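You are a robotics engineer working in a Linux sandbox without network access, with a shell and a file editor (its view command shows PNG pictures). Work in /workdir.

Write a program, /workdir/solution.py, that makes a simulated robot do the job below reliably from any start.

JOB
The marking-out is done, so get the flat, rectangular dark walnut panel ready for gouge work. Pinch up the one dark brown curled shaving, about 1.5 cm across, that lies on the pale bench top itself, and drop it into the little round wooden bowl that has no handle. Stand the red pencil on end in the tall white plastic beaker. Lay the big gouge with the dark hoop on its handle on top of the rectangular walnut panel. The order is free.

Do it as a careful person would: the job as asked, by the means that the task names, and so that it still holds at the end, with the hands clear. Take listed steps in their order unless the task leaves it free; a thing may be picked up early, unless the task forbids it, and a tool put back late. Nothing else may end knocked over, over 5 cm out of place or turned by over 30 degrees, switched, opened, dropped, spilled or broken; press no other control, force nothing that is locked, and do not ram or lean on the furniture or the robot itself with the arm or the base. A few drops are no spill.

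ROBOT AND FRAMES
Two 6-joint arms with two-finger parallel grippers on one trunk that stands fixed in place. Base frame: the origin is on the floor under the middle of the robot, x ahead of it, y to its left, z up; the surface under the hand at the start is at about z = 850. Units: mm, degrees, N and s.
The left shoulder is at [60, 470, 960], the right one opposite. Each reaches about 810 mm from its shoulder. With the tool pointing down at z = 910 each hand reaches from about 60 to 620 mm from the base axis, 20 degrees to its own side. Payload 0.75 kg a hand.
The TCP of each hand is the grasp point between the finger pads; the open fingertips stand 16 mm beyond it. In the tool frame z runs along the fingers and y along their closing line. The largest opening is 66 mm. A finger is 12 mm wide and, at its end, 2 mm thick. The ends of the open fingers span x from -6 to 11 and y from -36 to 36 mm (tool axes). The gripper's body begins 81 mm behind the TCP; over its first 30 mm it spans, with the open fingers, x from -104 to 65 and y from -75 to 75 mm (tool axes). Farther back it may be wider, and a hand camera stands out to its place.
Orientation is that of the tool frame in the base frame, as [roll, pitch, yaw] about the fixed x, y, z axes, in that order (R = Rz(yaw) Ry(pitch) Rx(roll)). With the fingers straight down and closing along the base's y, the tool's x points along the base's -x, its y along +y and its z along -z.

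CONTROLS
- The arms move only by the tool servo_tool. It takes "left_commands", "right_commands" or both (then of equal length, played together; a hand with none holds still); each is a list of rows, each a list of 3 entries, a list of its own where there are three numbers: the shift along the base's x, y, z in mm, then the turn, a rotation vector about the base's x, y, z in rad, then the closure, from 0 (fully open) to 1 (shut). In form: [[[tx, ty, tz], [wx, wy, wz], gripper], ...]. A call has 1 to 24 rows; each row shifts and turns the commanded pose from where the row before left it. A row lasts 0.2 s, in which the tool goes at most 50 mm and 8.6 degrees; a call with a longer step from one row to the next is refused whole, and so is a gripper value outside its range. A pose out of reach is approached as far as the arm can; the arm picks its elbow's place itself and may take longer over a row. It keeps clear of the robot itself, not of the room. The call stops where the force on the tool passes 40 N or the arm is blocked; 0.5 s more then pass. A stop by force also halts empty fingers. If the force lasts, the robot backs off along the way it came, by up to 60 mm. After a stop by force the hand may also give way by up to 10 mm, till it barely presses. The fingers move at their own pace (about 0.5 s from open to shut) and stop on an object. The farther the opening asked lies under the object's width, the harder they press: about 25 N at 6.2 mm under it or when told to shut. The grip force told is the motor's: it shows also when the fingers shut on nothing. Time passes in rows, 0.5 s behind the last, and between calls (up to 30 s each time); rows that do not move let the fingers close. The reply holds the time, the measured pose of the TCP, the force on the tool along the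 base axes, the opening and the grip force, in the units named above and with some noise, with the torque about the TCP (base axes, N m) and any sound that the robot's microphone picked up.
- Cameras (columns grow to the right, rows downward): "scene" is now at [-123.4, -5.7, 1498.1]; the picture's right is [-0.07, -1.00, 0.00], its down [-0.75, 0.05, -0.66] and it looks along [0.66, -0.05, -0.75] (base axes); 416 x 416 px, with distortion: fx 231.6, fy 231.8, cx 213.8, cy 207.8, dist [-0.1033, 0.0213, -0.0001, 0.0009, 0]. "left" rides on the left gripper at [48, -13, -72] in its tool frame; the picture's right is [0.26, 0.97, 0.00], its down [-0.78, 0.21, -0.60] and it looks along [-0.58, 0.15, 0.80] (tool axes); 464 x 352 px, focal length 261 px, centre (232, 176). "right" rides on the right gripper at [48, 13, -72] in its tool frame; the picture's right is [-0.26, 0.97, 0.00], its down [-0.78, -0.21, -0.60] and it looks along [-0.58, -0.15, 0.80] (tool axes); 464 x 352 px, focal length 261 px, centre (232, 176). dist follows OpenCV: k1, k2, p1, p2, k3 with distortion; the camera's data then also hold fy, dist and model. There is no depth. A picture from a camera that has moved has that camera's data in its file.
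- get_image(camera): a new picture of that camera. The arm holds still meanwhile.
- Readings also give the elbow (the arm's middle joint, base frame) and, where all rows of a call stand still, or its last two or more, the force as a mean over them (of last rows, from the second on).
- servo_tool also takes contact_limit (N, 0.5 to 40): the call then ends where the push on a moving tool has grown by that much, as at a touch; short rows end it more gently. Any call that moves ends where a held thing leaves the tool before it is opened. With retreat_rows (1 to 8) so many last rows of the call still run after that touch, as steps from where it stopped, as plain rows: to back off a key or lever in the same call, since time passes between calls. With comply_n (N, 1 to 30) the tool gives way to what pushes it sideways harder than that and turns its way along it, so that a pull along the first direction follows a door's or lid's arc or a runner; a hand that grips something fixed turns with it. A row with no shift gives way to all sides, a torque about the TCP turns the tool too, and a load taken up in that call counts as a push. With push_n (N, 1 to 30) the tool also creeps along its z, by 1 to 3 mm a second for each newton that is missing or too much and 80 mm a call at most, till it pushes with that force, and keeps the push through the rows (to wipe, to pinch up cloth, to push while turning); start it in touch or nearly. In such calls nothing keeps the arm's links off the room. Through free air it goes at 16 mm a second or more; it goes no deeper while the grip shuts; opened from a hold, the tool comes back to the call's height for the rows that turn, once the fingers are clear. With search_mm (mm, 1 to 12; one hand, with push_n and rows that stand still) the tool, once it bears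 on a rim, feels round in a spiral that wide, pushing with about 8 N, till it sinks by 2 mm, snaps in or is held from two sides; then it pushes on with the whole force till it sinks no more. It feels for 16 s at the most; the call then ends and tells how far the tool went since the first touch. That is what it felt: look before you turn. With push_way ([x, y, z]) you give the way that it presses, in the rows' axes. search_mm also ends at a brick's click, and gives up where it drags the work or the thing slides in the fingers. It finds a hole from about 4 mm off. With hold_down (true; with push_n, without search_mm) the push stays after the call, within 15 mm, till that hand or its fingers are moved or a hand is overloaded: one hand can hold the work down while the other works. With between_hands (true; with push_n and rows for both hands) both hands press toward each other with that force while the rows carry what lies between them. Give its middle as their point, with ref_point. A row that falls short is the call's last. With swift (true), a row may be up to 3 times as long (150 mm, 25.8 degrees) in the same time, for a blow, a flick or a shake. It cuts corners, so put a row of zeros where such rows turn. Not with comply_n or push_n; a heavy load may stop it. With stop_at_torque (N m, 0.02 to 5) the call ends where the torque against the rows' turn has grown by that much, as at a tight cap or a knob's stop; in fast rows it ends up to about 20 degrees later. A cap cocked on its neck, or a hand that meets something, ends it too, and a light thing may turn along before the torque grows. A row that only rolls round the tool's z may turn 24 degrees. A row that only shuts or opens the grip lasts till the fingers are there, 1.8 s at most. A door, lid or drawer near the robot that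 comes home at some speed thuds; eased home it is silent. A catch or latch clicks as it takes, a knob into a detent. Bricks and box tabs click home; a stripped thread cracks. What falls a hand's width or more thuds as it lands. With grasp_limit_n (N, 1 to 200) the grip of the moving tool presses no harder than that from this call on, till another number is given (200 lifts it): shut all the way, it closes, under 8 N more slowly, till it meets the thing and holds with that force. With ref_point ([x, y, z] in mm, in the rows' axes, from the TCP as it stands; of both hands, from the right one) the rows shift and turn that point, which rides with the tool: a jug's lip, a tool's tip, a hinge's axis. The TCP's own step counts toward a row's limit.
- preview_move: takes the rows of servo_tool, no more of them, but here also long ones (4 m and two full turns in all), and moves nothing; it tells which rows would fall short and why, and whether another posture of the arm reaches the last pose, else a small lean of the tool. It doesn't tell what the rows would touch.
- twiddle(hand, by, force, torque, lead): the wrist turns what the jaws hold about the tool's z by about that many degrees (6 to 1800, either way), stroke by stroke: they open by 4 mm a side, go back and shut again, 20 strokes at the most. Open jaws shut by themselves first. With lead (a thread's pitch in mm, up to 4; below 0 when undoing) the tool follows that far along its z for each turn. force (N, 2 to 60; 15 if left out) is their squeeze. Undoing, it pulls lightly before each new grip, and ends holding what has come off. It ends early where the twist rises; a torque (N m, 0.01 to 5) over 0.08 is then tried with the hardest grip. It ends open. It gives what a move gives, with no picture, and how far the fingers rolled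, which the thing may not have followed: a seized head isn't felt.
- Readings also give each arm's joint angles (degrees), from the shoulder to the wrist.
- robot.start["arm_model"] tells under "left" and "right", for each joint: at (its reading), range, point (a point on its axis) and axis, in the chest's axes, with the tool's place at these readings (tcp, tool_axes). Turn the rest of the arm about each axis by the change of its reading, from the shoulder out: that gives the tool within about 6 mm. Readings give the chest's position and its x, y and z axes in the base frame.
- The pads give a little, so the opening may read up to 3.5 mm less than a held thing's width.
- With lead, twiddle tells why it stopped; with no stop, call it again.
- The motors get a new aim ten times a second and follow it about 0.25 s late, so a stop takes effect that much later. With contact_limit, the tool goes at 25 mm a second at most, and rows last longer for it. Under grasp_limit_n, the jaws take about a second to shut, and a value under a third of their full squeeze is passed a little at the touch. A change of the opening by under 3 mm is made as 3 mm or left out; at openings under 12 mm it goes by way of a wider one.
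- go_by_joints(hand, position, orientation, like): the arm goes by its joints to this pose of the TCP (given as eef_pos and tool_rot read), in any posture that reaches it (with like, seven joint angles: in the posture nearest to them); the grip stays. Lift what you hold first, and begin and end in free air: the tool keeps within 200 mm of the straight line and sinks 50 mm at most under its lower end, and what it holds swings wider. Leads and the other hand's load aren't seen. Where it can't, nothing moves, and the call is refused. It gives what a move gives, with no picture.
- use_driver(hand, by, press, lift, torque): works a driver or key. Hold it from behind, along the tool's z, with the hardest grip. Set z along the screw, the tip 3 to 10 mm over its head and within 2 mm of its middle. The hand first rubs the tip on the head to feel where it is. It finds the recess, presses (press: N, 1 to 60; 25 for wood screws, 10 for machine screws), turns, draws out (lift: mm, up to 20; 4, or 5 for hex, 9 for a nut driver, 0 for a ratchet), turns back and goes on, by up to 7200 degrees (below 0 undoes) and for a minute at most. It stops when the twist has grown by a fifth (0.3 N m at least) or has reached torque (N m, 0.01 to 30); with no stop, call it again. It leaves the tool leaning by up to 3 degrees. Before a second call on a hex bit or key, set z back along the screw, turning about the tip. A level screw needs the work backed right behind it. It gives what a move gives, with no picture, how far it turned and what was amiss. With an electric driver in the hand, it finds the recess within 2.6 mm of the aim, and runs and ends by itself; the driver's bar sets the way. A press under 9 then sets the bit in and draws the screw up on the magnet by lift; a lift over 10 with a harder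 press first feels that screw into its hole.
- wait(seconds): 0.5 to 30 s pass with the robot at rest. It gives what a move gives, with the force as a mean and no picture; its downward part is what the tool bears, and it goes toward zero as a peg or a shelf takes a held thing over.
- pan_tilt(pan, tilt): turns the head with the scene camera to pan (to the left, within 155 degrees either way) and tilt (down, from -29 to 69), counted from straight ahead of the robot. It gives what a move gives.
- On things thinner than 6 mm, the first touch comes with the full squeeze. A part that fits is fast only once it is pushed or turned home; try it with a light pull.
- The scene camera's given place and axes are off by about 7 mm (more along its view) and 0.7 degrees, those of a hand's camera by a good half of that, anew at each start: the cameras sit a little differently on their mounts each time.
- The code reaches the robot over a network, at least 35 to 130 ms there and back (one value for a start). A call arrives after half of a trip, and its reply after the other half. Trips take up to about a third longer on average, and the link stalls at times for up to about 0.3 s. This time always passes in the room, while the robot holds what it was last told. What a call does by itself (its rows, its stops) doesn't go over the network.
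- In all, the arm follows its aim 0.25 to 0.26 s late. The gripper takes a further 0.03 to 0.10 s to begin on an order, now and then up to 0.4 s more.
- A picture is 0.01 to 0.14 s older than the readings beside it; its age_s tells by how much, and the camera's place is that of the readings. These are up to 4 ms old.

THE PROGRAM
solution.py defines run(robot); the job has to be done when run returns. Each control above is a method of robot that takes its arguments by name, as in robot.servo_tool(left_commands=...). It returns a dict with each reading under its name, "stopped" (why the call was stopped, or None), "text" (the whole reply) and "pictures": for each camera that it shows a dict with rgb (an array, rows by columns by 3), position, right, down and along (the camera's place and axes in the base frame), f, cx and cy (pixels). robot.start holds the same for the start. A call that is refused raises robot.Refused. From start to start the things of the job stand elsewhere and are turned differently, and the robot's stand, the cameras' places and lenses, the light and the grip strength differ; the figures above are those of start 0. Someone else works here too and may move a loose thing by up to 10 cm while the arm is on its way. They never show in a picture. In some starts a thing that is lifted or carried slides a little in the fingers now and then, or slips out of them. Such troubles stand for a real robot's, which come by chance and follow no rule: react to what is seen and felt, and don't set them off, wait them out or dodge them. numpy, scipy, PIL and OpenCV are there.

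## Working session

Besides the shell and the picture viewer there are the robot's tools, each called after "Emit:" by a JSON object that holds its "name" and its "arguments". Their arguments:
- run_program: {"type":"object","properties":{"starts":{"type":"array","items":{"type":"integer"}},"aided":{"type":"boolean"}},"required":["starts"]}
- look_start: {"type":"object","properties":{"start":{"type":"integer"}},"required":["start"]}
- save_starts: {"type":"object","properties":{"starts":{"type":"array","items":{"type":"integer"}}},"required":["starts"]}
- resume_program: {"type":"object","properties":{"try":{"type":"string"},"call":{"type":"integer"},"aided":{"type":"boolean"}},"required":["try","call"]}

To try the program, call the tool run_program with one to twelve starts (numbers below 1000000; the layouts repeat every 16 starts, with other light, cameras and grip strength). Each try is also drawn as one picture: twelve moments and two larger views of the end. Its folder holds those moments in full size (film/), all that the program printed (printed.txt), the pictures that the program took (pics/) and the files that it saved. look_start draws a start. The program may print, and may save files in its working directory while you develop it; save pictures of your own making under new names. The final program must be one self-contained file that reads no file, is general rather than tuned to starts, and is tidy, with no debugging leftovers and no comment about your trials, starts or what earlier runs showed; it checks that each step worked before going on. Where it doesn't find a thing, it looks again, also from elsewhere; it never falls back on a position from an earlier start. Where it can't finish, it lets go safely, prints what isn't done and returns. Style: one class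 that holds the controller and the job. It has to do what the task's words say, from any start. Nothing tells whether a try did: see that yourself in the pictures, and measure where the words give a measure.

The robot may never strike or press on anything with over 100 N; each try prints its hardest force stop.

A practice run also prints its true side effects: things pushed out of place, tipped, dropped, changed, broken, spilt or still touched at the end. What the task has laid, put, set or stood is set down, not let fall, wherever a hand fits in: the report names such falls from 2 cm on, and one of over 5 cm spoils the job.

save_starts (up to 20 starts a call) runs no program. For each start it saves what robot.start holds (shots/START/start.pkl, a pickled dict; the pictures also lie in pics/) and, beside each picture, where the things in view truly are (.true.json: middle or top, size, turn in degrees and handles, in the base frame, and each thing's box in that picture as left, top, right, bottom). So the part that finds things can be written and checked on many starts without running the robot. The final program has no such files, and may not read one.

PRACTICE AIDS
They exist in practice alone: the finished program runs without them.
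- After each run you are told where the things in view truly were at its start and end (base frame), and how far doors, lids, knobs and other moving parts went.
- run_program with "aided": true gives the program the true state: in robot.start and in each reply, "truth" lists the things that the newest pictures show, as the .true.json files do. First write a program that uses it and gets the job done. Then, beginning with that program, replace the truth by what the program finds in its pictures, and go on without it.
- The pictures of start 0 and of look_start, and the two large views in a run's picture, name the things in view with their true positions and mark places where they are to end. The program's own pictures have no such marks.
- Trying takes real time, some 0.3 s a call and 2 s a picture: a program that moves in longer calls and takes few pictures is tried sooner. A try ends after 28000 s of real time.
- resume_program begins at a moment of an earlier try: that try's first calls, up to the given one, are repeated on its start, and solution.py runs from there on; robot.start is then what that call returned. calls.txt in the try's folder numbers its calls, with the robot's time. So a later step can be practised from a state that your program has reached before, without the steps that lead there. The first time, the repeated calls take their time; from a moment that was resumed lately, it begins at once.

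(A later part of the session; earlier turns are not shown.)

```bash
cd /workdir; cat src/50_plan.py src/60_move.py
```

```text
    # ------------------------------------------------------------------ planning

    def balls(self, arm, joints, opening, load=None):
        """Centres and radii of balls that cover the fingers, the hand, the arm and its load."""
        position, axes, elbow, wrist = self.forward(arm, joints)
        outline = self.finger_outlines(opening + 4, 62)
        share = np.linspace(0, 1, 6)[:, None, None, None]
        fingers = (outline[:, 1:3] + share * (outline[:, [0, 3]] - outline[:, 1:3])).reshape(-1, 3)
        roots = [[15, side * (opening / 2 + 18), -60, 18] for side in (-1, 1)]
        carried = np.zeros((0, 4)) if load is None else load.balls
        local = np.vstack([np.column_stack([fingers, np.full(FINGER_BALLS, 2.0)]), roots, HAND_BALLS, carried])
        hand = position[..., None, :] + local[:, :3] @ np.swapaxes(axes, -1, -2)
        share = np.linspace(0, 0.85, 7)[:, None]
        links = [elbow[..., None, :] + share * (end - elbow)[..., None, :] for end in (wrist, arm.shoulder)]
        return np.concatenate([hand] + links, axis=-2), np.concatenate([local[:, 3], np.full(14, 34.0)])

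    def level_gap(self, name, points):
        """How far points lie outside a thing's outline, seen from above."""
        thing, (half_x, half_y, rounding, _) = self.things[name], SOLIDS[name]
        x, y, _ = np.moveaxis((points - thing.place) @ turn(2, thing.yaw), -1, 0)
        return corner_distance(abs(x) - half_x, abs(y) - half_y) - rounding

    def gap_between(self, name, other, shift=np.zeros(3)):
        """How far a thing lies from another one, or would if that were shifted."""
        thing, (half_x, half_y, rounding, _) = self.things[name], SOLIDS[name]
        body = np.column_stack(choices(np.linspace(-half_x, half_x, 21), np.linspace(-half_y, half_y, 13), [0]))
        points = thing.place + body @ turn(2, -thing.yaw) - shift[..., None, :]
        return self.level_gap(other, points).min(axis=-1) - rounding

    def gaps(self, points, ignore=()):
        """How far points lie from the things, and from the clutter behind them."""
        far = CLUTTER_FRONT
        for thing in self.things.values():
            far = np.maximum(far, thing.place[0] + 65 - np.maximum(abs(points[..., 1] - thing.place[1]) - 170, 0))
        gap = corner_distance(far - points[..., 0], points[..., 2] - BENCH - CLUTTER_HEIGHT)
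        for name, thing in self.things.items():
            if name not in ignore:
                aside = self.level_gap(name, points)
                if "inside " + name in ignore:
                    aside = abs(aside + 1.5) - 1.5
                gap = np.minimum(gap, corner_distance(aside, points[..., 2] - thing.place[2] - SOLIDS[name][3]))
        return gap

    def clearance(self, arm, joints, opening, load=None, ignore=()):
        """How far an arm keeps from everything. Ignoring "bench" lets only its fingers go there."""
        centres, radii = self.balls(arm, joints, opening, load)
        height = centres[..., 2] - BENCH
        if "bench" in ignore:
            height[..., :FINGER_BALLS] = np.inf
        other_arm = centres[..., 1] * np.sign(arm.shoulder[1]) + PARK[1] - 90
        things = self.gaps(centres, ignore + ((load.name,) if load else ()))
        return (np.minimum.reduce([height, other_arm, things]) - radii).min(axis=-1)

    @staticmethod
    def strain(arm, joints):
        """A cost for awkward postures; infinite for those that the arm cannot hold."""
        margin = np.minimum(joints - arm.limits[0], arm.limits[1] - joints).min(axis=-1) / DEG
        bend, wrist = (joints[..., 2] - arm.kink) / DEG, joints[..., 4] / DEG
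        cost = ramp(margin, 20, 0) ** 2 + 3 * ramp(bend, 45, 15) ** 2 + 2 * ramp(wrist, 45, 15) ** 2
        return np.where((margin > 4) & (bend > 16) & (wrist > 16), cost, np.inf)

    def cost(self, arm, position, axes, opening, least, load=None, ignore=()):
        """What poses cost in strain and nearness; infinite where the clearance is under least."""
        joints = self.inverse(arm, position, axes)
        cost = self.strain(arm, joints)
        fine = np.isfinite(cost)
        gap = self.clearance(arm, joints[fine], opening, load, ignore)
        cost[fine] += np.where(gap >= least, 3 * ramp(gap, least + 22, least) ** 2, np.inf)
        return cost

    def route(self, arm, goal):
        """Postures that lead to the goal by straight joint moves, well clear of everything."""
        def gaps(joints):
            return self.clearance(arm, joints, arm.opening, arm.load)

        ends = np.array([self.joints(arm), goal])
        tightest = gaps(ends).min()
        if gaps(np.linspace(*ends, 60)).min() >= min(35, tightest - 2):
            return [goal]
        position, axes = self.forward(arm, ends)[:2]
        nodes = [ends]
        for rise, back in product((30, 70, 140, 220), (0, 0.6)):
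            inward = (arm.shoulder - position) * [1, 1, 0]
            inward *= back * rise / np.linalg.norm(inward, axis=1, keepdims=True)
            nodes.append(self.inverse(arm, position + rise * UP + inward, axes))
        spare = ends[0] + self.random.random((300, 1)) * (ends[1] - ends[0])
        spare += self.random.normal(size=(300, 6)) * np.array([15, 20, 20, 20, 20, 20]) * DEG
        nodes = np.vstack(nodes + [spare])
        fine = np.isfinite(self.strain(arm, nodes)) & (gaps(nodes) > min(35, tightest))
        fine[:2] = True
        nodes = nodes[fine][:40]
        costs = np.zeros((len(nodes),) * 2)
        for i, node in enumerate(nodes[:-1]):
            gap = gaps(np.linspace(node, nodes[i + 1:], 36))
            length = np.linalg.norm((nodes[i + 1:] - node) * [3, 3, 2, 1, 1, 0.5], axis=1) + 0.15
            costs[i, i + 1:] = np.where(gap.min(axis=0) >= min(12, tightest - 2),
                                        length * (1 + 30 * (ramp(gap, 35, 0) ** 2).mean(axis=0)), 0)
        total, before = dijkstra(costs, directed=False, indices=0, return_predecessors=True)
        if np.isinf(total[1]):
            raise RuntimeError("no clear way for the %s arm" % arm.name)
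        way = [1]
        while before[way[0]] > 0:
            way.insert(0, before[way[0]])
        return nodes[way]

    def plan_look(self, arm, target, distance, slant=None):
        """A posture whose camera shows the target; slant asks for a yaw (from outward) and a pitch."""
        outward = np.arctan2(*(target - arm.shoulder)[1::-1])
        yaw, pitch, roll, further = choices(np.arange(-165, 180, 15) * DEG, np.arange(-30, 36, 10) * DEG,
                                            np.array([-15, 0, 15]) * DEG, [0, 40, 90, 150])
        axes = tool_axes(outward + yaw, pitch, roll)
        shut = arm.opening < WIDEST - 10
        sight = axes @ arm.lens_axes @ [0, -0.42 if shut else -0.27, 1]
        sight /= np.linalg.norm(sight, axis=1, keepdims=True)
        position = target - sight * (distance + further)[:, None] - axes @ arm.lens
        cost = self.cost(arm, position, axes, arm.opening, 25 if arm.tips is not None else 55, arm.load)
        cost += further / 60 + 4 * abs(roll)
        if slant:
            cost += 3 * abs(yaw - slant[0] * DEG) + 8 * abs(pitch - slant[1] * DEG)
        else:
            moved = np.nan_to_num(self.inverse(arm, position, axes) - self.joints(arm))
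            cost += 12 * (1 + sight[:, 2]) + 0.4 * np.linalg.norm(moved, axis=1)
        best = cost.argmin()
        return self.inverse(arm, position[best], axes[best]) if np.isfinite(cost[best]) else None

    def pick_cost(self, arm, name, position, axes, opening):
        """What it costs to hover over these grasps with open fingers, take hold and lift."""
        own = ("bench", name) + (("panel",) if self.things[name].place[2] > BENCH else ())
        return (self.cost(arm, position, axes, opening, -2 if name == "gouge" else 3, ignore=own)
                + self.cost(arm, position - HOVER * axes[..., 2], axes, WIDEST, 4, ignore=own) / 2
                + self.cost(arm, position + LIFT * UP, axes, opening, 4, ignore=own) / 2)

    @staticmethod
    def cheapest(cost, position, axes, **more):
        best = cost.argmin()
        return Record(cost=cost[best], position=position[best], axes=axes[best],
                      **{key: value[best] for key, value in more.items()})

    @staticmethod
    def straddle(thing, along, axis_height, axes, opening, raised=0):
        """TCPs from which fingers that reach down to a long thing's floor, or are raised over it,
        close on its axis, and how deep between the fingers the axis then lies."""
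        sag = abs(axes[:, 2, 1]) * (opening / 2 + 2) + abs(axes[:, 2, 0]) * TIP_HALF_WIDTH
        depth = (axis_height - sag - raised) / -axes[:, 2, 2]
        point = thing.place + np.multiply.outer(along, heading(thing.yaw)) + axis_height * UP
        return point - axes @ TIP + axes[..., 2] * depth[:, None], depth

    @staticmethod
    def as_load(name, thing, position, axes):
        """A thing as it lies, in the frame of the tool that takes it."""
        half, _, radius, top = SOLIDS[name]
        points = thing.place + top / 2 * UP + np.linspace(-half, half, 11)[:, None] * heading(thing.yaw)
        return Record(name=name, balls=np.column_stack([(points - position) @ axes, np.full(11, radius)]),
                      foot=(thing.place - position) @ axes, axes=turn(2, -thing.yaw) @ axes)

    def laying(self, arm, load, places, yaws):
        """The poses that lay a load at these places, the same side up as before, and their costs."""
        axes = turn(2, yaws) @ load.axes
        position = places - axes @ load.foot
        own = ("bench", load.name) + (("panel",) if np.max(places[..., 2]) > BENCH else ())
        cost = (self.cost(arm, position, axes, OPENINGS[load.name], 8, ignore=own)
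                + self.cost(arm, position + LIFT * UP, axes, OPENINGS[load.name], 10, load) / 2
                + self.cost(arm, position - HOVER * axes[..., 2], axes, OPENINGS[load.name], 8, ignore=own) / 2)
        return cost, position, axes

    def plan_shaving_grasp(self, arm, shaving):
        flip, skew, pitch, along = choices([0, np.pi], np.arange(-90, 90, 15) * DEG,
                                           np.arange(-20, 21, 10) * DEG, [0, -3, 3])
        axes = tool_axes(shaving.yaw + flip + skew, pitch)
        position = self.straddle(shaving, along, 2, axes, 0)[0]
        cost = self.pick_cost(arm, "shaving", position, axes, OPENINGS["shaving"])
        cost += 5 * abs(skew) + 6 * skew ** 2 + 8 * abs(pitch) + abs(along)
        cost += 0.3 * abs(np.nan_to_num(self.inverse(arm, position, axes)[:, 5]))
        return self.cheapest(cost, position, axes)

    def plan_drop(self, arm):
        """The pose with the fingertips in the bowl's mouth."""
        bowl = self.things["bowl"].place
        yaw, pitch = choices(np.arange(-90, 91, 15) * DEG, np.arange(-30, 11, 10) * DEG)
        axes = tool_axes(np.arctan2(*(bowl - arm.shoulder)[1::-1]) + yaw, pitch)
        position = bowl + DROP_HEIGHT * UP - axes @ TIP
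        cost = (self.cost(arm, position, axes, RELEASE, 4, ignore=("inside bowl", "shaving", "bench"))
                + self.cost(arm, position + LIFT * UP, axes, RELEASE, 10, ignore=("shaving",)))
        return self.cheapest(cost + 0.5 * abs(yaw) + 6 * abs(pitch), position, axes)

    @staticmethod
    def pencil_ends(load):
        """The held pencil's ends in the tool frame, the one that is farther from the fingers first."""
        return sorted(load.balls[[0, -1], :3], key=lambda end: -np.linalg.norm(end))

    def plan_insertion(self, arm, load):
        """The pose that stands the held pencil on the beaker's floor, side-on to the head's camera."""
        foot, top = self.pencil_ends(load)
        angle = np.arctan2(*(foot - top)[::2])
        yaw, lean = choices(np.arange(0, 360, 10) * DEG, np.array([4, 7, 10]) * DEG)
        axes = tool_axes(yaw, lean - angle)
        position = self.things["beaker"].place + PENCIL_FOOT * UP - axes @ foot
        cost = (self.cost(arm, position, axes, RELEASE, 3, ignore=("inside beaker", "pencil"))
                + self.cost(arm, position + OVER_RIM * UP, axes, 8, 12, load))
        sight = position + OVER_RIM * UP - self.robot.start["pictures"]["scene"]["position"]
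        cost += 3 * ramp(abs((sight * axes[..., 1]).sum(axis=1)) / np.linalg.norm(sight, axis=1), 0.6, 0.35)
        return self.cheapest(cost, position, axes)

    def plan_pencil_grasp(self, arm, pencil, insertions=None):
        """A slanting grasp near one end, from which the pencil can be stood in the beaker."""
        insertions = {} if insertions is None else insertions
        end, pitch = choices([1, -1], np.array([25, 30, 35, 40, 45]) * DEG)
        axes = tool_axes(pencil.yaw + np.pi * (end < 0), pitch)
        position = self.straddle(pencil, end * PENCIL_GRIP, 4, axes, 0)[0]
        cost = self.pick_cost(arm, "pencil", position, axes, OPENINGS["pencil"]) + 5 * abs(pitch - 33 * DEG)
        for i in np.flatnonzero(np.isfinite(cost)):
            if (arm.name, pitch[i]) not in insertions:
                load = self.as_load("pencil", pencil, position[i], axes[i])
                insertions[arm.name, pitch[i]] = self.plan_insertion(arm, load).cost
            cost[i] += insertions[arm.name, pitch[i]]
        return self.cheapest(cost, position, axes)

    def plan_middle_grasp(self, arm, pencil):
        """An upright grasp, to move the pencil on the bench."""
        flip, pitch, roll, along = choices([0, np.pi], np.arange(-40, 41, 10) * DEG,
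                                           np.array([-8, 0, 8]) * DEG, np.arange(-60, 61, 20))
        axes = tool_axes(pencil.yaw + flip, pitch, roll)
        position = self.straddle(pencil, along, 4, axes, OPENINGS["pencil"])[0]
        cost = self.pick_cost(arm, "pencil", position, axes, OPENINGS["pencil"])
        cost += 3 * abs(pitch) + 20 * abs(roll) + abs(along) / 40
        cost += 0.3 * abs(np.nan_to_num(self.inverse(arm, position, axes)[:, 5]))
        return self.cheapest(cost, position, axes)

    def plan_better_place(self, arm, load, view):
        """The pose that lays the pencil on bare bench where it can be taken by its end."""
        pencil = self.things["pencil"]
        x, y, yaws = choices(np.arange(0, 161, 40), np.arange(-240, 241, 40), np.arange(-90, 91, 15) * DEG)
        places, yaws = np.column_stack([pencil.place[0] + x - 40, pencil.place[1] + y, 0 * x + BENCH]), yaws + pencil.yaw
        line = places[:, None] + np.linspace(-100, 100, 21)[:, None] * heading(yaws)[:, None]
        nearest = pencil.place[0] - 100 * abs(np.cos(pencil.yaw))
        light, shown = self.sample(view, view.tones[..., 0], line - self.scene_shift)
        bare = (shown & (light > -0.45)).mean(axis=1) > 0.9
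        cost, position, axes = self.laying(arm, load, places, yaws)
        cost += np.linalg.norm(places - pencil.place, axis=1) / 100 + abs(yaws - pencil.yaw) / 2
        cost += 4 * ramp(self.gaps(line, ("pencil", "bench")).min(axis=1), 45, 12) ** 2
        cost[~bare | (line[..., 0].min(axis=1) < nearest) | (self.gaps(line, ("pencil", "bench")).min(axis=1) < 12)] = np.inf
        total, insertions = np.full(len(cost), np.inf), {}
        for i in np.argsort(cost)[:np.isfinite(cost).sum()]:
            if cost[i] > total.min():
                break
            there = Record(place=places[i], yaw=yaws[i])
            total[i] = cost[i] + 2 * min(self.plan_pencil_grasp(a, there, insertions).cost for a in self.arms.values())
        return self.cheapest(total, position, axes, place=places, yaw=yaws)

    def plan_laying(self, arm, load):
        """The pose that lays the held gouge along the panel."""
        panel = self.things["panel"]
        flip, skew, aside = choices([0, np.pi], np.arange(-30, 31, 10) * DEG, [0, -15, 15])
        places = panel.place + SOLIDS["panel"][3] * UP + aside[:, None] * heading(panel.yaw + np.pi / 2)
        yaws = panel.yaw + flip + skew
        cost, position, axes = self.laying(arm, load, places, yaws)
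        cost += 2 * skew ** 2 + abs(aside) / 10 + 0.2 * abs(wrap(yaws - self.things["gouge"].yaw))
        return self.cheapest(cost, position, axes, place=places, yaw=yaws)

    def plan_gouge_grasp(self, arm, gouge):
        """A grasp round the handle near the balance point, slanting no more than the reach needs.
        Where the handle lies against the panel, the fingers go only as deep as that lets them."""
        flip, pitch, roll, along = choices([0, np.pi], np.arange(-45, 46, 5) * DEG,
                                           np.arange(-30, 31, 5) * DEG, GOUGE_GRIP - np.arange(-24, 61, 12))
        axes = tool_axes(gouge.yaw + flip, pitch, roll)
        slant = 2 * pitch ** 2 + 2 * np.minimum(pitch, 0) ** 2 + 8 * roll ** 2 + abs(GOUGE_GRIP - along) / 12
        total = np.full(len(axes), np.inf)
        for raised in range(0, 22, 7):
            position, depth = self.straddle(gouge, along, HANDLE_AXIS, axes, OPENINGS["gouge"], raised)
            cost = self.pick_cost(arm, "gouge", position, axes, OPENINGS["gouge"]) + slant
            cost += np.where(depth > -7.5, 10 * ramp(depth, 12, -7) ** 2, np.inf)
            for i in np.argsort(cost):
                if cost[i] >= total.min():
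                    break
                load = self.as_load("gouge", gouge, position[i], axes[i])
                total[i] = cost[i] + self.plan_laying(arm, load).cost
            if np.isfinite(total).any():
                break
        return self.cheapest(total, position, axes)

    def plan_raking(self, arm, name):
        """The pose with the shut fingertips behind a hemmed-in thing, and their way into the open."""
        thing, (half, _, radius, _) = self.things[name], SOLIDS[name]
        angle, flip, lean, pitch, slack = choices(
            np.arange(0, 360, 15) * DEG, [1, -1], np.array([0, 15, 25, 32]) * DEG, np.array([0, -12, 12]) * DEG,
            [0.5, 1.5, 2.5])
        way, lengthwise = heading(thing.yaw + angle), abs(np.cos(angle))
        axes = tool_axes(thing.yaw + angle + flip * np.pi / 2, pitch, flip * lean)
        behind = radius + slack + min(half, 8) * lengthwise
        position, own = thing.place - behind[:, None] * way + UP - axes @ TIP, ("bench", name)
        cost = (self.cost(arm, position, axes, 0, -5, ignore=own) * 4
                + self.cost(arm, position - HOVER * axes[..., 2], axes, WIDEST, 3, ignore=own)
                + self.cost(arm, position + RAKE * way, axes, 0, 0, ignore=own))
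        cost += half * lengthwise ** 2 + 15 * abs(pitch) - slack
        gaps = [self.gap_between(name, other, -RAKE * way) for other in self.things if other != name]
        cost += 10 * ramp(np.min(gaps, axis=0), 35, 10)
        return self.cheapest(np.where(np.min(gaps, axis=0) > 10, cost, np.inf), position, axes, way=way)

    # ------------------------------------------------------------------ moving

    def send(self, arm, rows, **options):
        """Plays rows of shifts and turns. A stop ends the present attempt."""
        for first in range(0, len(rows), 24):
            commands = [[list(shift), list(spin), arm.closure] for shift, spin in rows[first:first + 24]]
            self.reading = self.robot.servo_tool(**{arm.name + "_commands": commands}, **options)
            stopped = self.reading["stopped"]
            for each in self.arms.values():
                each.opening = self.reading[each.name + "_width"]
                if stopped and (each is arm or each.name + " hand" in stopped):
                    each.command = self.read_pose(each.name)
            if stopped:
                raise RuntimeError(stopped)

    def grip(self, arm, opening, force=FULL_FORCE):
        arm.closure = 1 - opening / WIDEST
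        self.send(arm, [((0, 0, 0), (0, 0, 0))] * 3, grasp_limit_n=force)

    def command(self, arm, postures, may_reverse=True):
        """Commands each posture in turn, leading every joint by its lag in the way that it moves;
        gives by how much each joint then falls short."""
        rows, last = [], self.joints(arm)
        for posture in postures:
            moving = (abs(posture - last) > 0.4 * JOINT_PLAY) & may_reverse
            arm.rising, last = np.where(moving, posture > last, arm.rising), np.where(moving, posture, last)
            aim = posture + np.where(arm.rising, arm.lags[1], arm.lags[0])
            position, axes = self.forward(arm, aim - arm.errors[:6])[:2]
            shift, spin = position - arm.command[0], Rotation.from_matrix(axes @ arm.command[1].T).as_rotvec()
            count = int(max(np.linalg.norm(shift) / 49, np.linalg.norm(spin) / (8.4 * DEG))) + 1
            rows += [((shift / count).tolist(), (spin / count).tolist())] * count
            arm.command = position, axes
        self.send(arm, rows)
        return postures[-1] - self.joints(arm)

    def glide(self, arm, path, pace):
        """Follows a path of postures through free air with a soft start and end, and learns the lags."""
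        if np.isnan(path).any():
            raise RuntimeError("the way leads out of the %s arm's reach" % arm.name)
        position, axes = self.forward(arm, path)[:2]
        spin = Rotation.from_matrix(axes[1:] @ np.swapaxes(axes[:-1], 1, 2)).magnitude()
        spin = np.maximum(spin, 0.7 * abs(np.diff(path, axis=0)).max(axis=1))
        steps = np.maximum(np.linalg.norm(np.diff(position, axis=0), axis=1), 5 * spin / DEG) / pace
        along = np.append(0, np.cumsum(steps + 1e-6))
        calls = int(along[-1] / 14) + 1
        share = np.linspace(0, 1, int(1.5 * along[-1] / calls) + 3)[1:]
        for call in range(calls):
            due = (call + share ** 2 * (3 - 2 * share)) / calls * along[-1]
            rose = arm.rising
            short = self.command(arm, np.column_stack([np.interp(due, along, q) for q in path.T]))
            arm.lags += np.clip(short, -DEG, DEG) * [~(arm.rising & ~rose), ~(rose & ~arm.rising)]
            arm.lags.sort(axis=0)

    def straight_path(self, arm, position, axes):
        here, turned = self.pose(arm)
        share = np.linspace(0, 1, 40)[:, None]
        spins = Rotation.from_rotvec(share * Rotation.from_matrix(axes @ turned.T).as_rotvec())
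        return self.inverse(arm, here + share * (position - here), spins.as_matrix() @ turned)

    def shift(self, arm, position, axes, pace=CAREFUL):
        """Moves the tool in a straight line; gives by how much the fingertips miss their place."""
        self.glide(arm, self.straight_path(arm, position, axes), pace)
        here, turned = self.pose(arm)
        self.dbg("  shift miss %s" % (position - here + (axes - turned) @ TIP))
        return np.linalg.norm(position - here + (axes - turned) @ TIP)

    def travel(self, arm, goal, pace=FAST):
        """Takes an arm to a posture, with the other arm out of its way."""
        self.park(self.other(arm))
        self.follow_route(arm, goal, pace)

    def other(self, arm):
        return self.arms["right" if arm.name == "left" else "left"]

    def follow_route(self, arm, goal, pace=FAST):
        for posture in self.route(arm, goal):
            self.glide(arm, np.linspace(self.joints(arm), posture, 30), pace)

    @staticmethod
    def parking_place(arm):
        return PARK * [1, np.sign(arm.shoulder[1]), 1]

    def park(self, arm):
        if np.linalg.norm(self.pose(arm)[0] - self.parking_place(arm)) > 40:
            self.follow_route(arm, self.inverse(arm, self.parking_place(arm), FINGERS_DOWN))

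    def home(self, arm):
        """Sends an arm by its joints to its parking place, from which its commands are then counted."""
        self.reading = self.robot.go_by_joints(
            hand=arm.name, position=self.parking_place(arm).tolist(), orientation=[180, 0, 180],
            like=self.reading[arm.name + "_joint angles"])
        arm.command = self.parking_place(arm), FINGERS_DOWN

    def touch_down(self, arm, position, axes, above=6.0, beyond=7.0):
        """Lowers the tool in small steps from above a pose until it meets something, then eases off."""
        for _ in range(3):
            self.shift(arm, position + (above + 12) * UP, axes, SLOW)
            if self.shift(arm, position + above * UP, axes, CREEP) < 3.5:
                break
        levels = [self.pose(arm)[0][2] - position[2]]
        for level in np.arange(above, -beyond, -STEP) - STEP:
            self.command(arm, [self.inverse(arm, position + level * UP, axes)], may_reverse=False)
            levels.append(self.pose(arm)[0][2] - position[2])
            self.dbg("  step %.1f at %.1f F %s xy %s" % (level, levels[-1], self.reading[arm.name + "_wrist_force"], (self.pose(arm)[0]-position)[:2].round(1)))
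            stalled = len(levels) > 2 and levels[-3] - levels[-1] < STEP and levels[-2] - levels[-1] < STEP / 3
            if stalled and levels[-1] - level > TOUCH_LAG * (1 + 3 * ramp(levels[-1], 1.5, 5.5)):
                self.command(arm, [self.inverse(arm, position + (levels[-1] + EASE) * UP, axes)], may_reverse=False)
                self.dbg("  eased %.1f F %s xy %s" % (self.pose(arm)[0][2] - position[2] - levels[-1], self.reading[arm.name + "_wrist_force"], (self.pose(arm)[0]-position)[:2].round(1)))
                return True
        return False
```

```bash
cd /workdir; cat src/70_world.py src/80_job.py src/90_tail.py
```

```text
    # ------------------------------------------------------------------ keeping track of things

    @staticmethod
    def apart(name, one, other):
        """How far a thing has shifted and turned between two sightings, as a length."""
        spin = wrap(one.yaw - other.yaw, 2 * np.pi if name == "gouge" else np.pi)
        return np.linalg.norm((one.place - other.place)[:2]) + abs(spin) * max(SOLIDS[name][0] / 2, 25)

    def forget(self, name):
        self.from_head.pop(name, None)
        return self.things.pop(name, None)

    def survey(self, names=None):
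        """Looks from the head where things are, or whether the known ones have moved; names those it sees."""
        view, seen = self.scene_view(), []
        for name in names or [name for name in LOOKS if name in self.things]:
            old, last = self.things.get(name), self.from_head.get(name)
            offset = self.offsets.get(name, self.scene_shift)
            found = (self.locate(view, name, old.place - offset, 150, old.place[2], least_seen=0.45) if old
                     else self.locate(view, name))
            self.dbg("  head %s %s" % (name, self.dbg_found))
            if not found:
                continue
            seen.append(name)
            moved = self.apart(name, found, last) if last else np.inf
            if moved < 5 and old.by_hand and found.seen > 0.8:
                self.offsets[name] = (old.place - found.place) * [1, 1, 0]
                self.align_head(np.median(list(self.offsets.values()), axis=0))
            elif moved > 5 + 60 * (1 - found.seen):
                self.from_head[name] = found
                still = old and self.locate(view, name, old.place - offset, 3, old.place[2], least_seen=0.3)
                if not still or still.fit < found.fit - 0.05:
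                    self.dbg("  NEW PLACE %s" % name)
                    self.things[name] = Record(place=found.place + offset, yaw=found.yaw, by_hand=None)
        return seen

    def align_head(self, shift):
        """Corrects the places that only the head has given by what the hands have found."""
        for name, thing in self.things.items():
            if not thing.by_hand and name not in self.offsets:
                thing.place = thing.place + shift - self.scene_shift
        self.scene_shift = shift

    def floor_under(self, gouge):
        """The height of the handle's underside, for a gouge that may lie partly on the panel."""
        along = np.linspace(-110, 110, 45)
        borne = along[self.level_gap("panel", gouge.place + along[:, None] * heading(gouge.yaw)) < 0]
        if not len(borne):
            return BENCH
        edge = np.clip(GOUGE_BALANCE, borne[0], borne[-1])
        low_end = 110 * np.sign(GOUGE_BALANCE - edge)
        return BENCH + SOLIDS["panel"][3] * ((low_end - GOUGE_GRIP) / (low_end - edge) if low_end else 1)

    def sight(self, arm, name, reach=130, least_seen=0.6, likeness=0.0):
        """Takes a picture from the hand and notes where it shows a thing; gives the view if it does."""
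        view, old = self.hand_view(arm), self.things.get(name)
        if name == "shaving":
            found = next((thing for thing in self.locate_shavings(view)
                          if thing.fit > likeness and (not old or self.apart(name, thing, old) < reach)), None)
        else:
            near = old.place if old else self.aim_point(view)
            floor = near[2]
            found = self.locate(view, name, near, reach, floor, least_seen)
        if found and name == "gouge" and "panel" in self.things and abs(self.floor_under(found) - floor) > 3:
            found = self.locate(view, name, found.place, 25, self.floor_under(found), least_seen)
        self.dbg("  hand %s %s" % (name, found or (name != "shaving" and ("NOT", self.dbg_found))))
        if found:
            self.things[name] = Record(place=found.place, yaw=found.yaw, by_hand=arm.name)
            if not self.offsets and name in self.from_head and self.apart(name, found, self.from_head[name]) < 45:
                self.align_head((found.place - self.from_head[name].place) * [1, 1, 0])
        return found and view

    def look_at(self, arm, target, distance=LOOK_DISTANCE, slant=None):
        """Points the hand's camera at a place, if the arm can."""
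        posture = self.plan_look(arm, target, distance, slant)
        if posture is not None:
            self.travel(arm, posture)
        return posture is not None

    def calibrate(self, arm):
        """Learns an arm's errors from views of a free part of the bench from several sides."""
        if arm.tips is not None:
            return
        target = np.array([400, 0.8 * arm.shoulder[1], BENCH])
        spots = target + np.column_stack(choices([0, -40, 40], np.arange(-350, 351, 50), [0]))
        target = spots[np.argmax(np.minimum(self.gaps(spots), 110) - 0.15 * np.linalg.norm(spots - target, axis=1))]
        views = []
        for slant in ((0, 15), (70, 15), (0, -20), (-70, 15)):
            if self.look_at(arm, target, slant=slant):
                views.append(self.hand_view(arm))
        if len(views) < 3:
            raise RuntimeError("the %s arm finds no room to calibrate itself" % arm.name)
        self.find_fingertips(arm, views)
        for view in views:
            self.correct_view(view)
            self.learn_from(view, search=30)
        self.dbg("  cal %s target %s ties %d errors %s" % (arm.name, target, len(arm.ties), np.r_[arm.errors[:6] / DEG, arm.errors[6:9]]))

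    def nearest_arm(self, place):
        return min(self.arms.values(), key=lambda arm: np.linalg.norm(place - arm.shoulder))

    @staticmethod
    def look_distance(name):
        return CLOSE_LOOK if name == "shaving" else LOOK_DISTANCE

    def search(self, name):
        """Looks for a thing afresh: from the head, then all over the bench with the hands' cameras."""
        old = self.forget(name)
        if name in LOOKS:
            for arm in self.arms.values():
                self.park(arm)
            if self.survey([name]) and (not old or self.apart(name, self.things[name], old) > 30):
                return
            self.forget(name)
        landmark = old or self.things.get("bowl")
        first = landmark.place if landmark else np.append(WORK_CENTRE, BENCH)
        spots = np.column_stack(choices([330, 500], np.arange(-420, 421, 140), [BENCH]))
        spots = sorted(spots, key=lambda spot: np.linalg.norm(spot - first))
        rounds = [(LOOK_DISTANCE, 0, 0.6), (self.look_distance(name), 60, 0.6), (self.look_distance(name), -60, 0.3)]
        for (distance, yaw, likeness), spot in product(rounds, [first] * bool(old) + spots):
            arm = self.nearest_arm(spot)
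            self.calibrate(arm)
            if self.look_at(arm, spot + SOLIDS[name][3] * UP, distance, (yaw, 15)):
                if self.sight(arm, name, likeness=likeness):
                    return
        raise LookupError("the %s is not to be found" % name)

    def find(self, name):
        """Where a thing is, as far as is known."""
        if name not in self.things:
            self.search(name)
        return self.things[name]

    def measure(self, arm, name, distance=None, first_slant=None):
        """Finds a thing exactly with this hand's camera; gives a view that looks right at it."""
        self.calibrate(arm)
        distance = distance or self.look_distance(name)
        for slant in (first_slant, (0, 15), (60, 15), (-60, 15)):
            for _ in range(3):
                aimed = self.find(name).place
                view = self.look_at(arm, aimed + SOLIDS[name][3] * UP, distance, slant) and self.sight(arm, name)
                if not view:
                    break
                if np.linalg.norm(self.things[name].place - aimed) < 35:
                    return view
            self.search(name)
        raise RuntimeError("the %s hand cannot see the %s" % (arm.name, name))
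    # ------------------------------------------------------------------ handling things

    def best_arm(self, name, plan):
        """The arm that can best take a thing, and what that costs."""
        costs = {key: plan(arm, self.find(name)).cost for key, arm in self.arms.items()}
        if np.isinf(min(costs.values())):
            return self.nearest_arm(self.find(name).place), np.inf
        return self.arms[min(costs, key=costs.get)], min(costs.values())

    def holds(self, arm):
        low, high = WIDTHS[arm.load.name]
        return low < arm.opening < high and self.reading[arm.name + "_finger_force"] > 1.5

    def check_hold(self, arm):
        if not self.holds(arm):
            raise RuntimeError("the %s is not in the fingers" % arm.load.name)

    def neighbours(self, name):
        """The other things that lie close to a thing, the closest first."""
        gaps = {other: self.gap_between(name, other) for other in LOOKS if other != name and other in self.things}
        return sorted((other for other in gaps if gaps[other] < 28), key=gaps.get)

    def rake(self, arm, name, stroke):
        """Draws a thing along the bench with the shut fingertips."""
        self.grip(arm, 0)
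        self.touch_down(arm, stroke.position, stroke.axes)
        self.shift(arm, self.pose(arm)[0] + RAKE * stroke.way - UP / 2, stroke.axes, CREEP)
        self.things[name].place = self.things[name].place + RAKE * stroke.way
        self.from_head.pop(name, None)
        self.let_go(arm, 0, LIFT * UP - 8 * stroke.way)

    def hover(self, arm, name, pose):
        """Stops short of a pose and tells whether the thing and all others lie as they were expected.
        If so, the pose is set by the thing's exact place."""
        planned, posture = dict(self.things), self.inverse(arm, pose.position - HOVER * pose.axes[:, 2], pose.axes)
        self.travel(arm, posture)
        self.survey([other for other in LOOKS if other != name and other in self.things])
        if not self.sight(arm, name, 20, least_seen=0.25) or self.apart(name, self.things[name], planned[name]) > 14:
            self.measure(arm, name)
            if self.apart(name, self.things[name], planned[name]) > 6:
                return False
            self.travel(arm, posture)
        spin = turn(2, wrap(self.things[name].yaw - planned[name].yaw, np.pi))
        pose.position = self.things[name].place + spin @ (pose.position - planned[name].place)
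        pose.axes = spin @ pose.axes
        return all(self.things[other] is planned[other] for other in planned if other != name)

    def approach(self, arm, name, plan):
        """Hovers over a thing, raked into the open if need be; gives the grasp."""
        for tried in range(7):
            for other in self.neighbours(name):
                if self.things[other].by_hand != arm.name:
                    self.measure(arm, other)
            grasp = plan(arm, self.things[name])
            self.dbg("  grasp cost %.1f near %s" % (grasp.cost, self.neighbours(name)))
            hemmed_in = name != "gouge" and grasp.cost > CRAMPED and self.neighbours(name) and tried < 3
            stroke = hemmed_in and self.plan_raking(arm, name)
            if stroke and np.isfinite(stroke.cost):
                if self.hover(arm, name, stroke):
                    self.dbg("  nudge %s cost %.1f way %s gaps %s" % (name, stroke.cost, stroke.way, [self.gap_between(name, o) for o in self.neighbours(name)]))
                    self.rake(arm, name, stroke)
                    self.measure(arm, name)
            elif np.isinf(grasp.cost):
                raise RuntimeError("the %s hand cannot take the %s" % (arm.name, name))
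            elif self.hover(arm, name, grasp):
                return grasp
        raise RuntimeError("the %s is never where it was seen" % name)

    def pick(self, arm, name, plan):
        """Takes a thing and lifts it."""
        grasp = self.approach(arm, name, plan)
        thing, position, axes = self.things[name], grasp.position, grasp.axes
        self.grip(arm, OPENINGS[name])
        to_panel_top = BENCH + SOLIDS["panel"][3] - thing.place[2] if thing.place[2] > BENCH else 0
        self.touch_down(arm, position, axes, above=6 + max(to_panel_top, 0))
        self.grip(arm, *PINCHES[name])
        self.dbg("  gripped %s width %.1f force %s off %s F %s" % (name, arm.opening, self.reading[arm.name + "_finger_force"], self.pose(arm)[0] - position, self.reading[arm.name + "_wrist_force"]))
        arm.load = self.as_load(name, thing, *self.pose(arm))
        self.handled.add(name)
        self.placed.discard(name)
        self.check_hold(arm)
        self.shift(arm, position + LIFT * UP, axes, SLOW)
        self.check_hold(arm)

    def carry(self, arm, position, axes):
        """Takes the load to a pose: straight, and so no higher than need be, where the way is clear."""
        self.park(self.other(arm))
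        path = self.straight_path(arm, position, axes)
        if np.isfinite(self.strain(arm, path)).all() and self.clearance(arm, path, arm.opening, arm.load).min() > 12:
            self.glide(arm, path, CAREFUL)
        else:
            self.follow_route(arm, path[-1], CAREFUL)
        self.check_hold(arm)

    def let_go(self, arm, opening, way):
        """Opens the fingers a little, draws back along way, and opens them fully."""
        self.grip(arm, opening)
        arm.load = None
        position, axes = self.pose(arm)
        self.shift(arm, position + way, axes, SLOW)
        self.grip(arm, WIDEST)

    def lay_down(self, arm, plan):
        """Lowers the load from above its planned place until it rests there."""
        name = arm.load.name
        self.touch_down(arm, plan.position, plan.axes, above=10, beyond=12)
        self.check_hold(arm)
        self.things[name] = Record(place=plan.place, yaw=plan.yaw, by_hand=arm.name)
        self.from_head.pop(name, None)
        self.let_go(arm, OPENINGS[name], -HOVER * plan.axes[:, 2])

    def put_back(self, arm):
        """Lays the load where it was taken."""
        thing = self.things[arm.load.name]
        axes = turn(2, thing.yaw) @ arm.load.axes
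        position = thing.place - axes @ arm.load.foot
        self.carry(arm, position + LIFT * UP, axes)
        self.lay_down(arm, Record(position=position, axes=axes, place=thing.place, yaw=thing.yaw))

    def rise_clear(self, arm):
        """Lifts the hand straight up, as far as it takes to be clear of everything."""
        position, axes = self.pose(arm)
        line = position + np.arange(0, 221, 10)[:, None] * UP
        joints = self.inverse(arm, line, np.broadcast_to(axes, (len(line), 3, 3)))
        gap = np.nan_to_num(self.clearance(arm, joints, arm.opening, arm.load), nan=-np.inf)
        best = np.minimum(gap, 25).argmax()
        if best:
            self.shift(arm, line[best], axes, SLOW)

    def note_fall(self, arm):
        """Expects a lost load on the bench, under where it was held."""
        position, axes = self.pose(arm)
        thing = self.things[arm.load.name]
        thing.place = np.append((position + axes @ arm.load.balls[:, :3].mean(axis=0))[:2], BENCH)
        self.from_head.pop(arm.load.name, None)
        arm.load = None

    def recover(self):
        """After a failed attempt: backs off, sets down whatever is held and takes the hands away."""
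        for arm in self.arms.values():
            if arm.load and not self.holds(arm):
                self.note_fall(arm)
                self.grip(arm, min(max(RELEASE, arm.opening + 10), WIDEST))
            self.rise_clear(arm)
            if arm.load:
                self.put_back(arm)
            self.grip(arm, WIDEST)
            self.park(arm)
        for arm in self.arms.values():
            self.home(arm)
        self.survey()

    # ------------------------------------------------------------------ the job

    def shaving_is_in_bowl(self):
        """It is if it shows there, or if it was let go there and has not come to lie beside the bowl."""
        arm = self.nearest_arm(self.find("bowl").place)
        for slant in (None, (60, -10), (-60, -10)):
            view = self.measure(arm, "bowl", CLOSE_LOOK, slant)
            if "shaving" not in self.handled:
                return False
            if self.shows_shaving_in_bowl(view):
                return True
            for stray in self.locate_shavings(view):
                if stray.fit > 0.6:
                    self.things["shaving"] = Record(place=stray.place, yaw=stray.yaw, by_hand=arm.name)
                    return False
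        return "shaving" in self.placed

    def put_shaving_in_bowl(self):
        arm, _ = self.best_arm("shaving", self.plan_shaving_grasp)
        self.measure(arm, "shaving")
        self.survey()
        self.pick(arm, "shaving", self.plan_shaving_grasp)
        for _ in range(4):
            planned, drop = self.things["bowl"], self.plan_drop(arm)
            if np.isinf(drop.cost):
                break
            self.carry(arm, drop.position + 80 * UP, drop.axes)
            if self.sight(arm, "bowl") and self.apart("bowl", self.things["bowl"], planned) < 15:
                position = drop.position + self.things["bowl"].place - planned.place
                self.shift(arm, position + 20 * UP, drop.axes)
                self.shift(arm, position, drop.axes, CREEP)
                self.check_hold(arm)
                self.let_go(arm, RELEASE, LIFT * UP)
                self.forget("shaving")
                self.placed.add("shaving")
                return
            self.measure(arm, "bowl")
        raise RuntimeError("the bowl cannot be reached")

    def pencil_is_in_beaker(self):
        arm = self.nearest_arm(self.find("beaker").place)
        return self.shows_pencil_in_beaker(self.measure(arm, "beaker"))

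    def move_pencil(self):
        """Turns and shifts the pencil on the bench, to where its end can be taken."""
        arm, _ = self.best_arm("pencil", self.plan_middle_grasp)
        self.park(arm)
        view = self.scene_view()
        self.measure(arm, "pencil")
        self.pick(arm, "pencil", self.plan_middle_grasp)
        plan = self.plan_better_place(arm, arm.load, view)
        if np.isinf(plan.cost):
            raise RuntimeError("there is no better place for the pencil")
        self.carry(arm, plan.position + LIFT * UP, plan.axes)
        self.lay_down(arm, plan)

    def stand_pencil_in_beaker(self):
        self.measure(self.best_arm("pencil", self.plan_pencil_grasp)[0], "pencil")
        self.survey()
        if self.best_arm("pencil", self.plan_pencil_grasp)[1] > 5.2:
            self.move_pencil()
            self.measure(self.best_arm("pencil", self.plan_pencil_grasp)[0], "pencil")
        arm, _ = self.best_arm("pencil", self.plan_pencil_grasp)
        self.pick(arm, "pencil", self.plan_pencil_grasp)
        for _ in range(5):
            planned, plan = self.things["beaker"], self.plan_insertion(arm, arm.load)
            if np.isinf(plan.cost):
                break
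            self.carry(arm, plan.position + OVER_RIM * UP, plan.axes)
            balls = self.locate_held_pencil(self.scene_view(), arm)
            if np.linalg.norm(balls - arm.load.balls[:, :3], axis=1).max() > 9:
                arm.load.balls[:, :3] = balls
            elif not self.survey(["beaker"]) or not self.things["beaker"].by_hand:
                self.measure(arm, "beaker")
            elif self.things["beaker"] is planned:
                self.shift(arm, plan.position + 60 * UP, plan.axes)
                self.touch_down(arm, plan.position, plan.axes, above=10, beyond=7)
                self.check_hold(arm)
                self.let_go(arm, RELEASE, LIFT * UP - 15 * plan.axes[:, 2])
                self.forget("pencil")
                return
        raise RuntimeError("the pencil cannot be brought over the beaker")

    def gouge_is_on_panel(self):
        """One that has fallen there counts only if it cannot be taken up and laid down properly."""
        self.find("panel")
        arm, _ = self.best_arm("gouge", self.plan_gouge_grasp)
        self.measure(arm, "panel")
        self.measure(arm, "gouge")
        gouge = self.things["gouge"]
        inside = self.level_gap("panel", gouge.place + np.outer([-65, 0, 55], heading(gouge.yaw))).max() < -8
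        return inside and ("gouge" in self.placed or np.isinf(self.best_arm("gouge", self.plan_gouge_grasp)[1]))

    def lay_gouge_on_panel(self):
        arm, _ = self.best_arm("gouge", self.plan_gouge_grasp)
        self.calibrate(arm)
        self.survey()
        self.pick(arm, "gouge", self.plan_gouge_grasp)
        for _ in range(4):
            planned, plan = self.things["panel"], self.plan_laying(arm, arm.load)
            if np.isinf(plan.cost):
                break
            self.carry(arm, plan.position + 35 * UP, plan.axes)
            self.survey(["panel"])
            if self.apart("panel", self.things["panel"], planned) < 15:
                self.lay_down(arm, plan)
                self.placed.add("gouge")
                return
        raise RuntimeError("the gouge cannot be brought over the panel")

    def attempt(self, is_done, do):
        """Does a step until it is seen to be done; tells whether it is."""
        for tried in range(ATTEMPTS + 1):
            try:
                self.dbg("== %s %d" % (do.__name__, tried))
                if is_done():
                    return True
                if tried < ATTEMPTS:
                    do()
            except self.failures as trouble:
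                print("A step failed:", trouble)
                self.troubles += 1
                self.make_safe()
                if isinstance(trouble, LookupError):
                    break
        return False

    def make_safe(self):
        """Recovers; if that fails again and again, opens the fingers where they are."""
        for _ in range(3):
            try:
                return self.recover()
            except self.failures as trouble:
                print("Backing off failed:", trouble)
        for arm in self.arms.values():
            arm.load, arm.closure = None, 0.0
            self.reading = self.robot.servo_tool(**{arm.name + "_commands": [[[0, 0, 0], [0, 0, 0], 0]] * 3})

    def set_up(self):
        """Takes the arms out of the head's view and has a first look at the bench."""
        for arm in self.arms.values():
            self.home(arm)
        self.reading = self.robot.pan_tilt(pan=0, tilt=48)
        self.survey(LOOKS)

    def run(self):
        self.set_up()
        steps = {"the shaving is not in the bowl": (self.shaving_is_in_bowl, self.put_shaving_in_bowl),
                 "the pencil is not in the beaker": (self.pencil_is_in_beaker, self.stand_pencil_in_beaker),
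                 "the gouge is not on the panel": (self.gouge_is_on_panel, self.lay_gouge_on_panel)}
        undone = [words for words, step in steps.items() if not self.attempt(*step)]
        if self.troubles:                    # a mishap may have undone an earlier step
            undone = [words for words, step in steps.items() if not self.attempt(*step)]
        self.make_safe()
        print("Not done: " + "; ".join(undone) if undone else "All done.")


def run(robot):
    BenchJob(robot).run()
```

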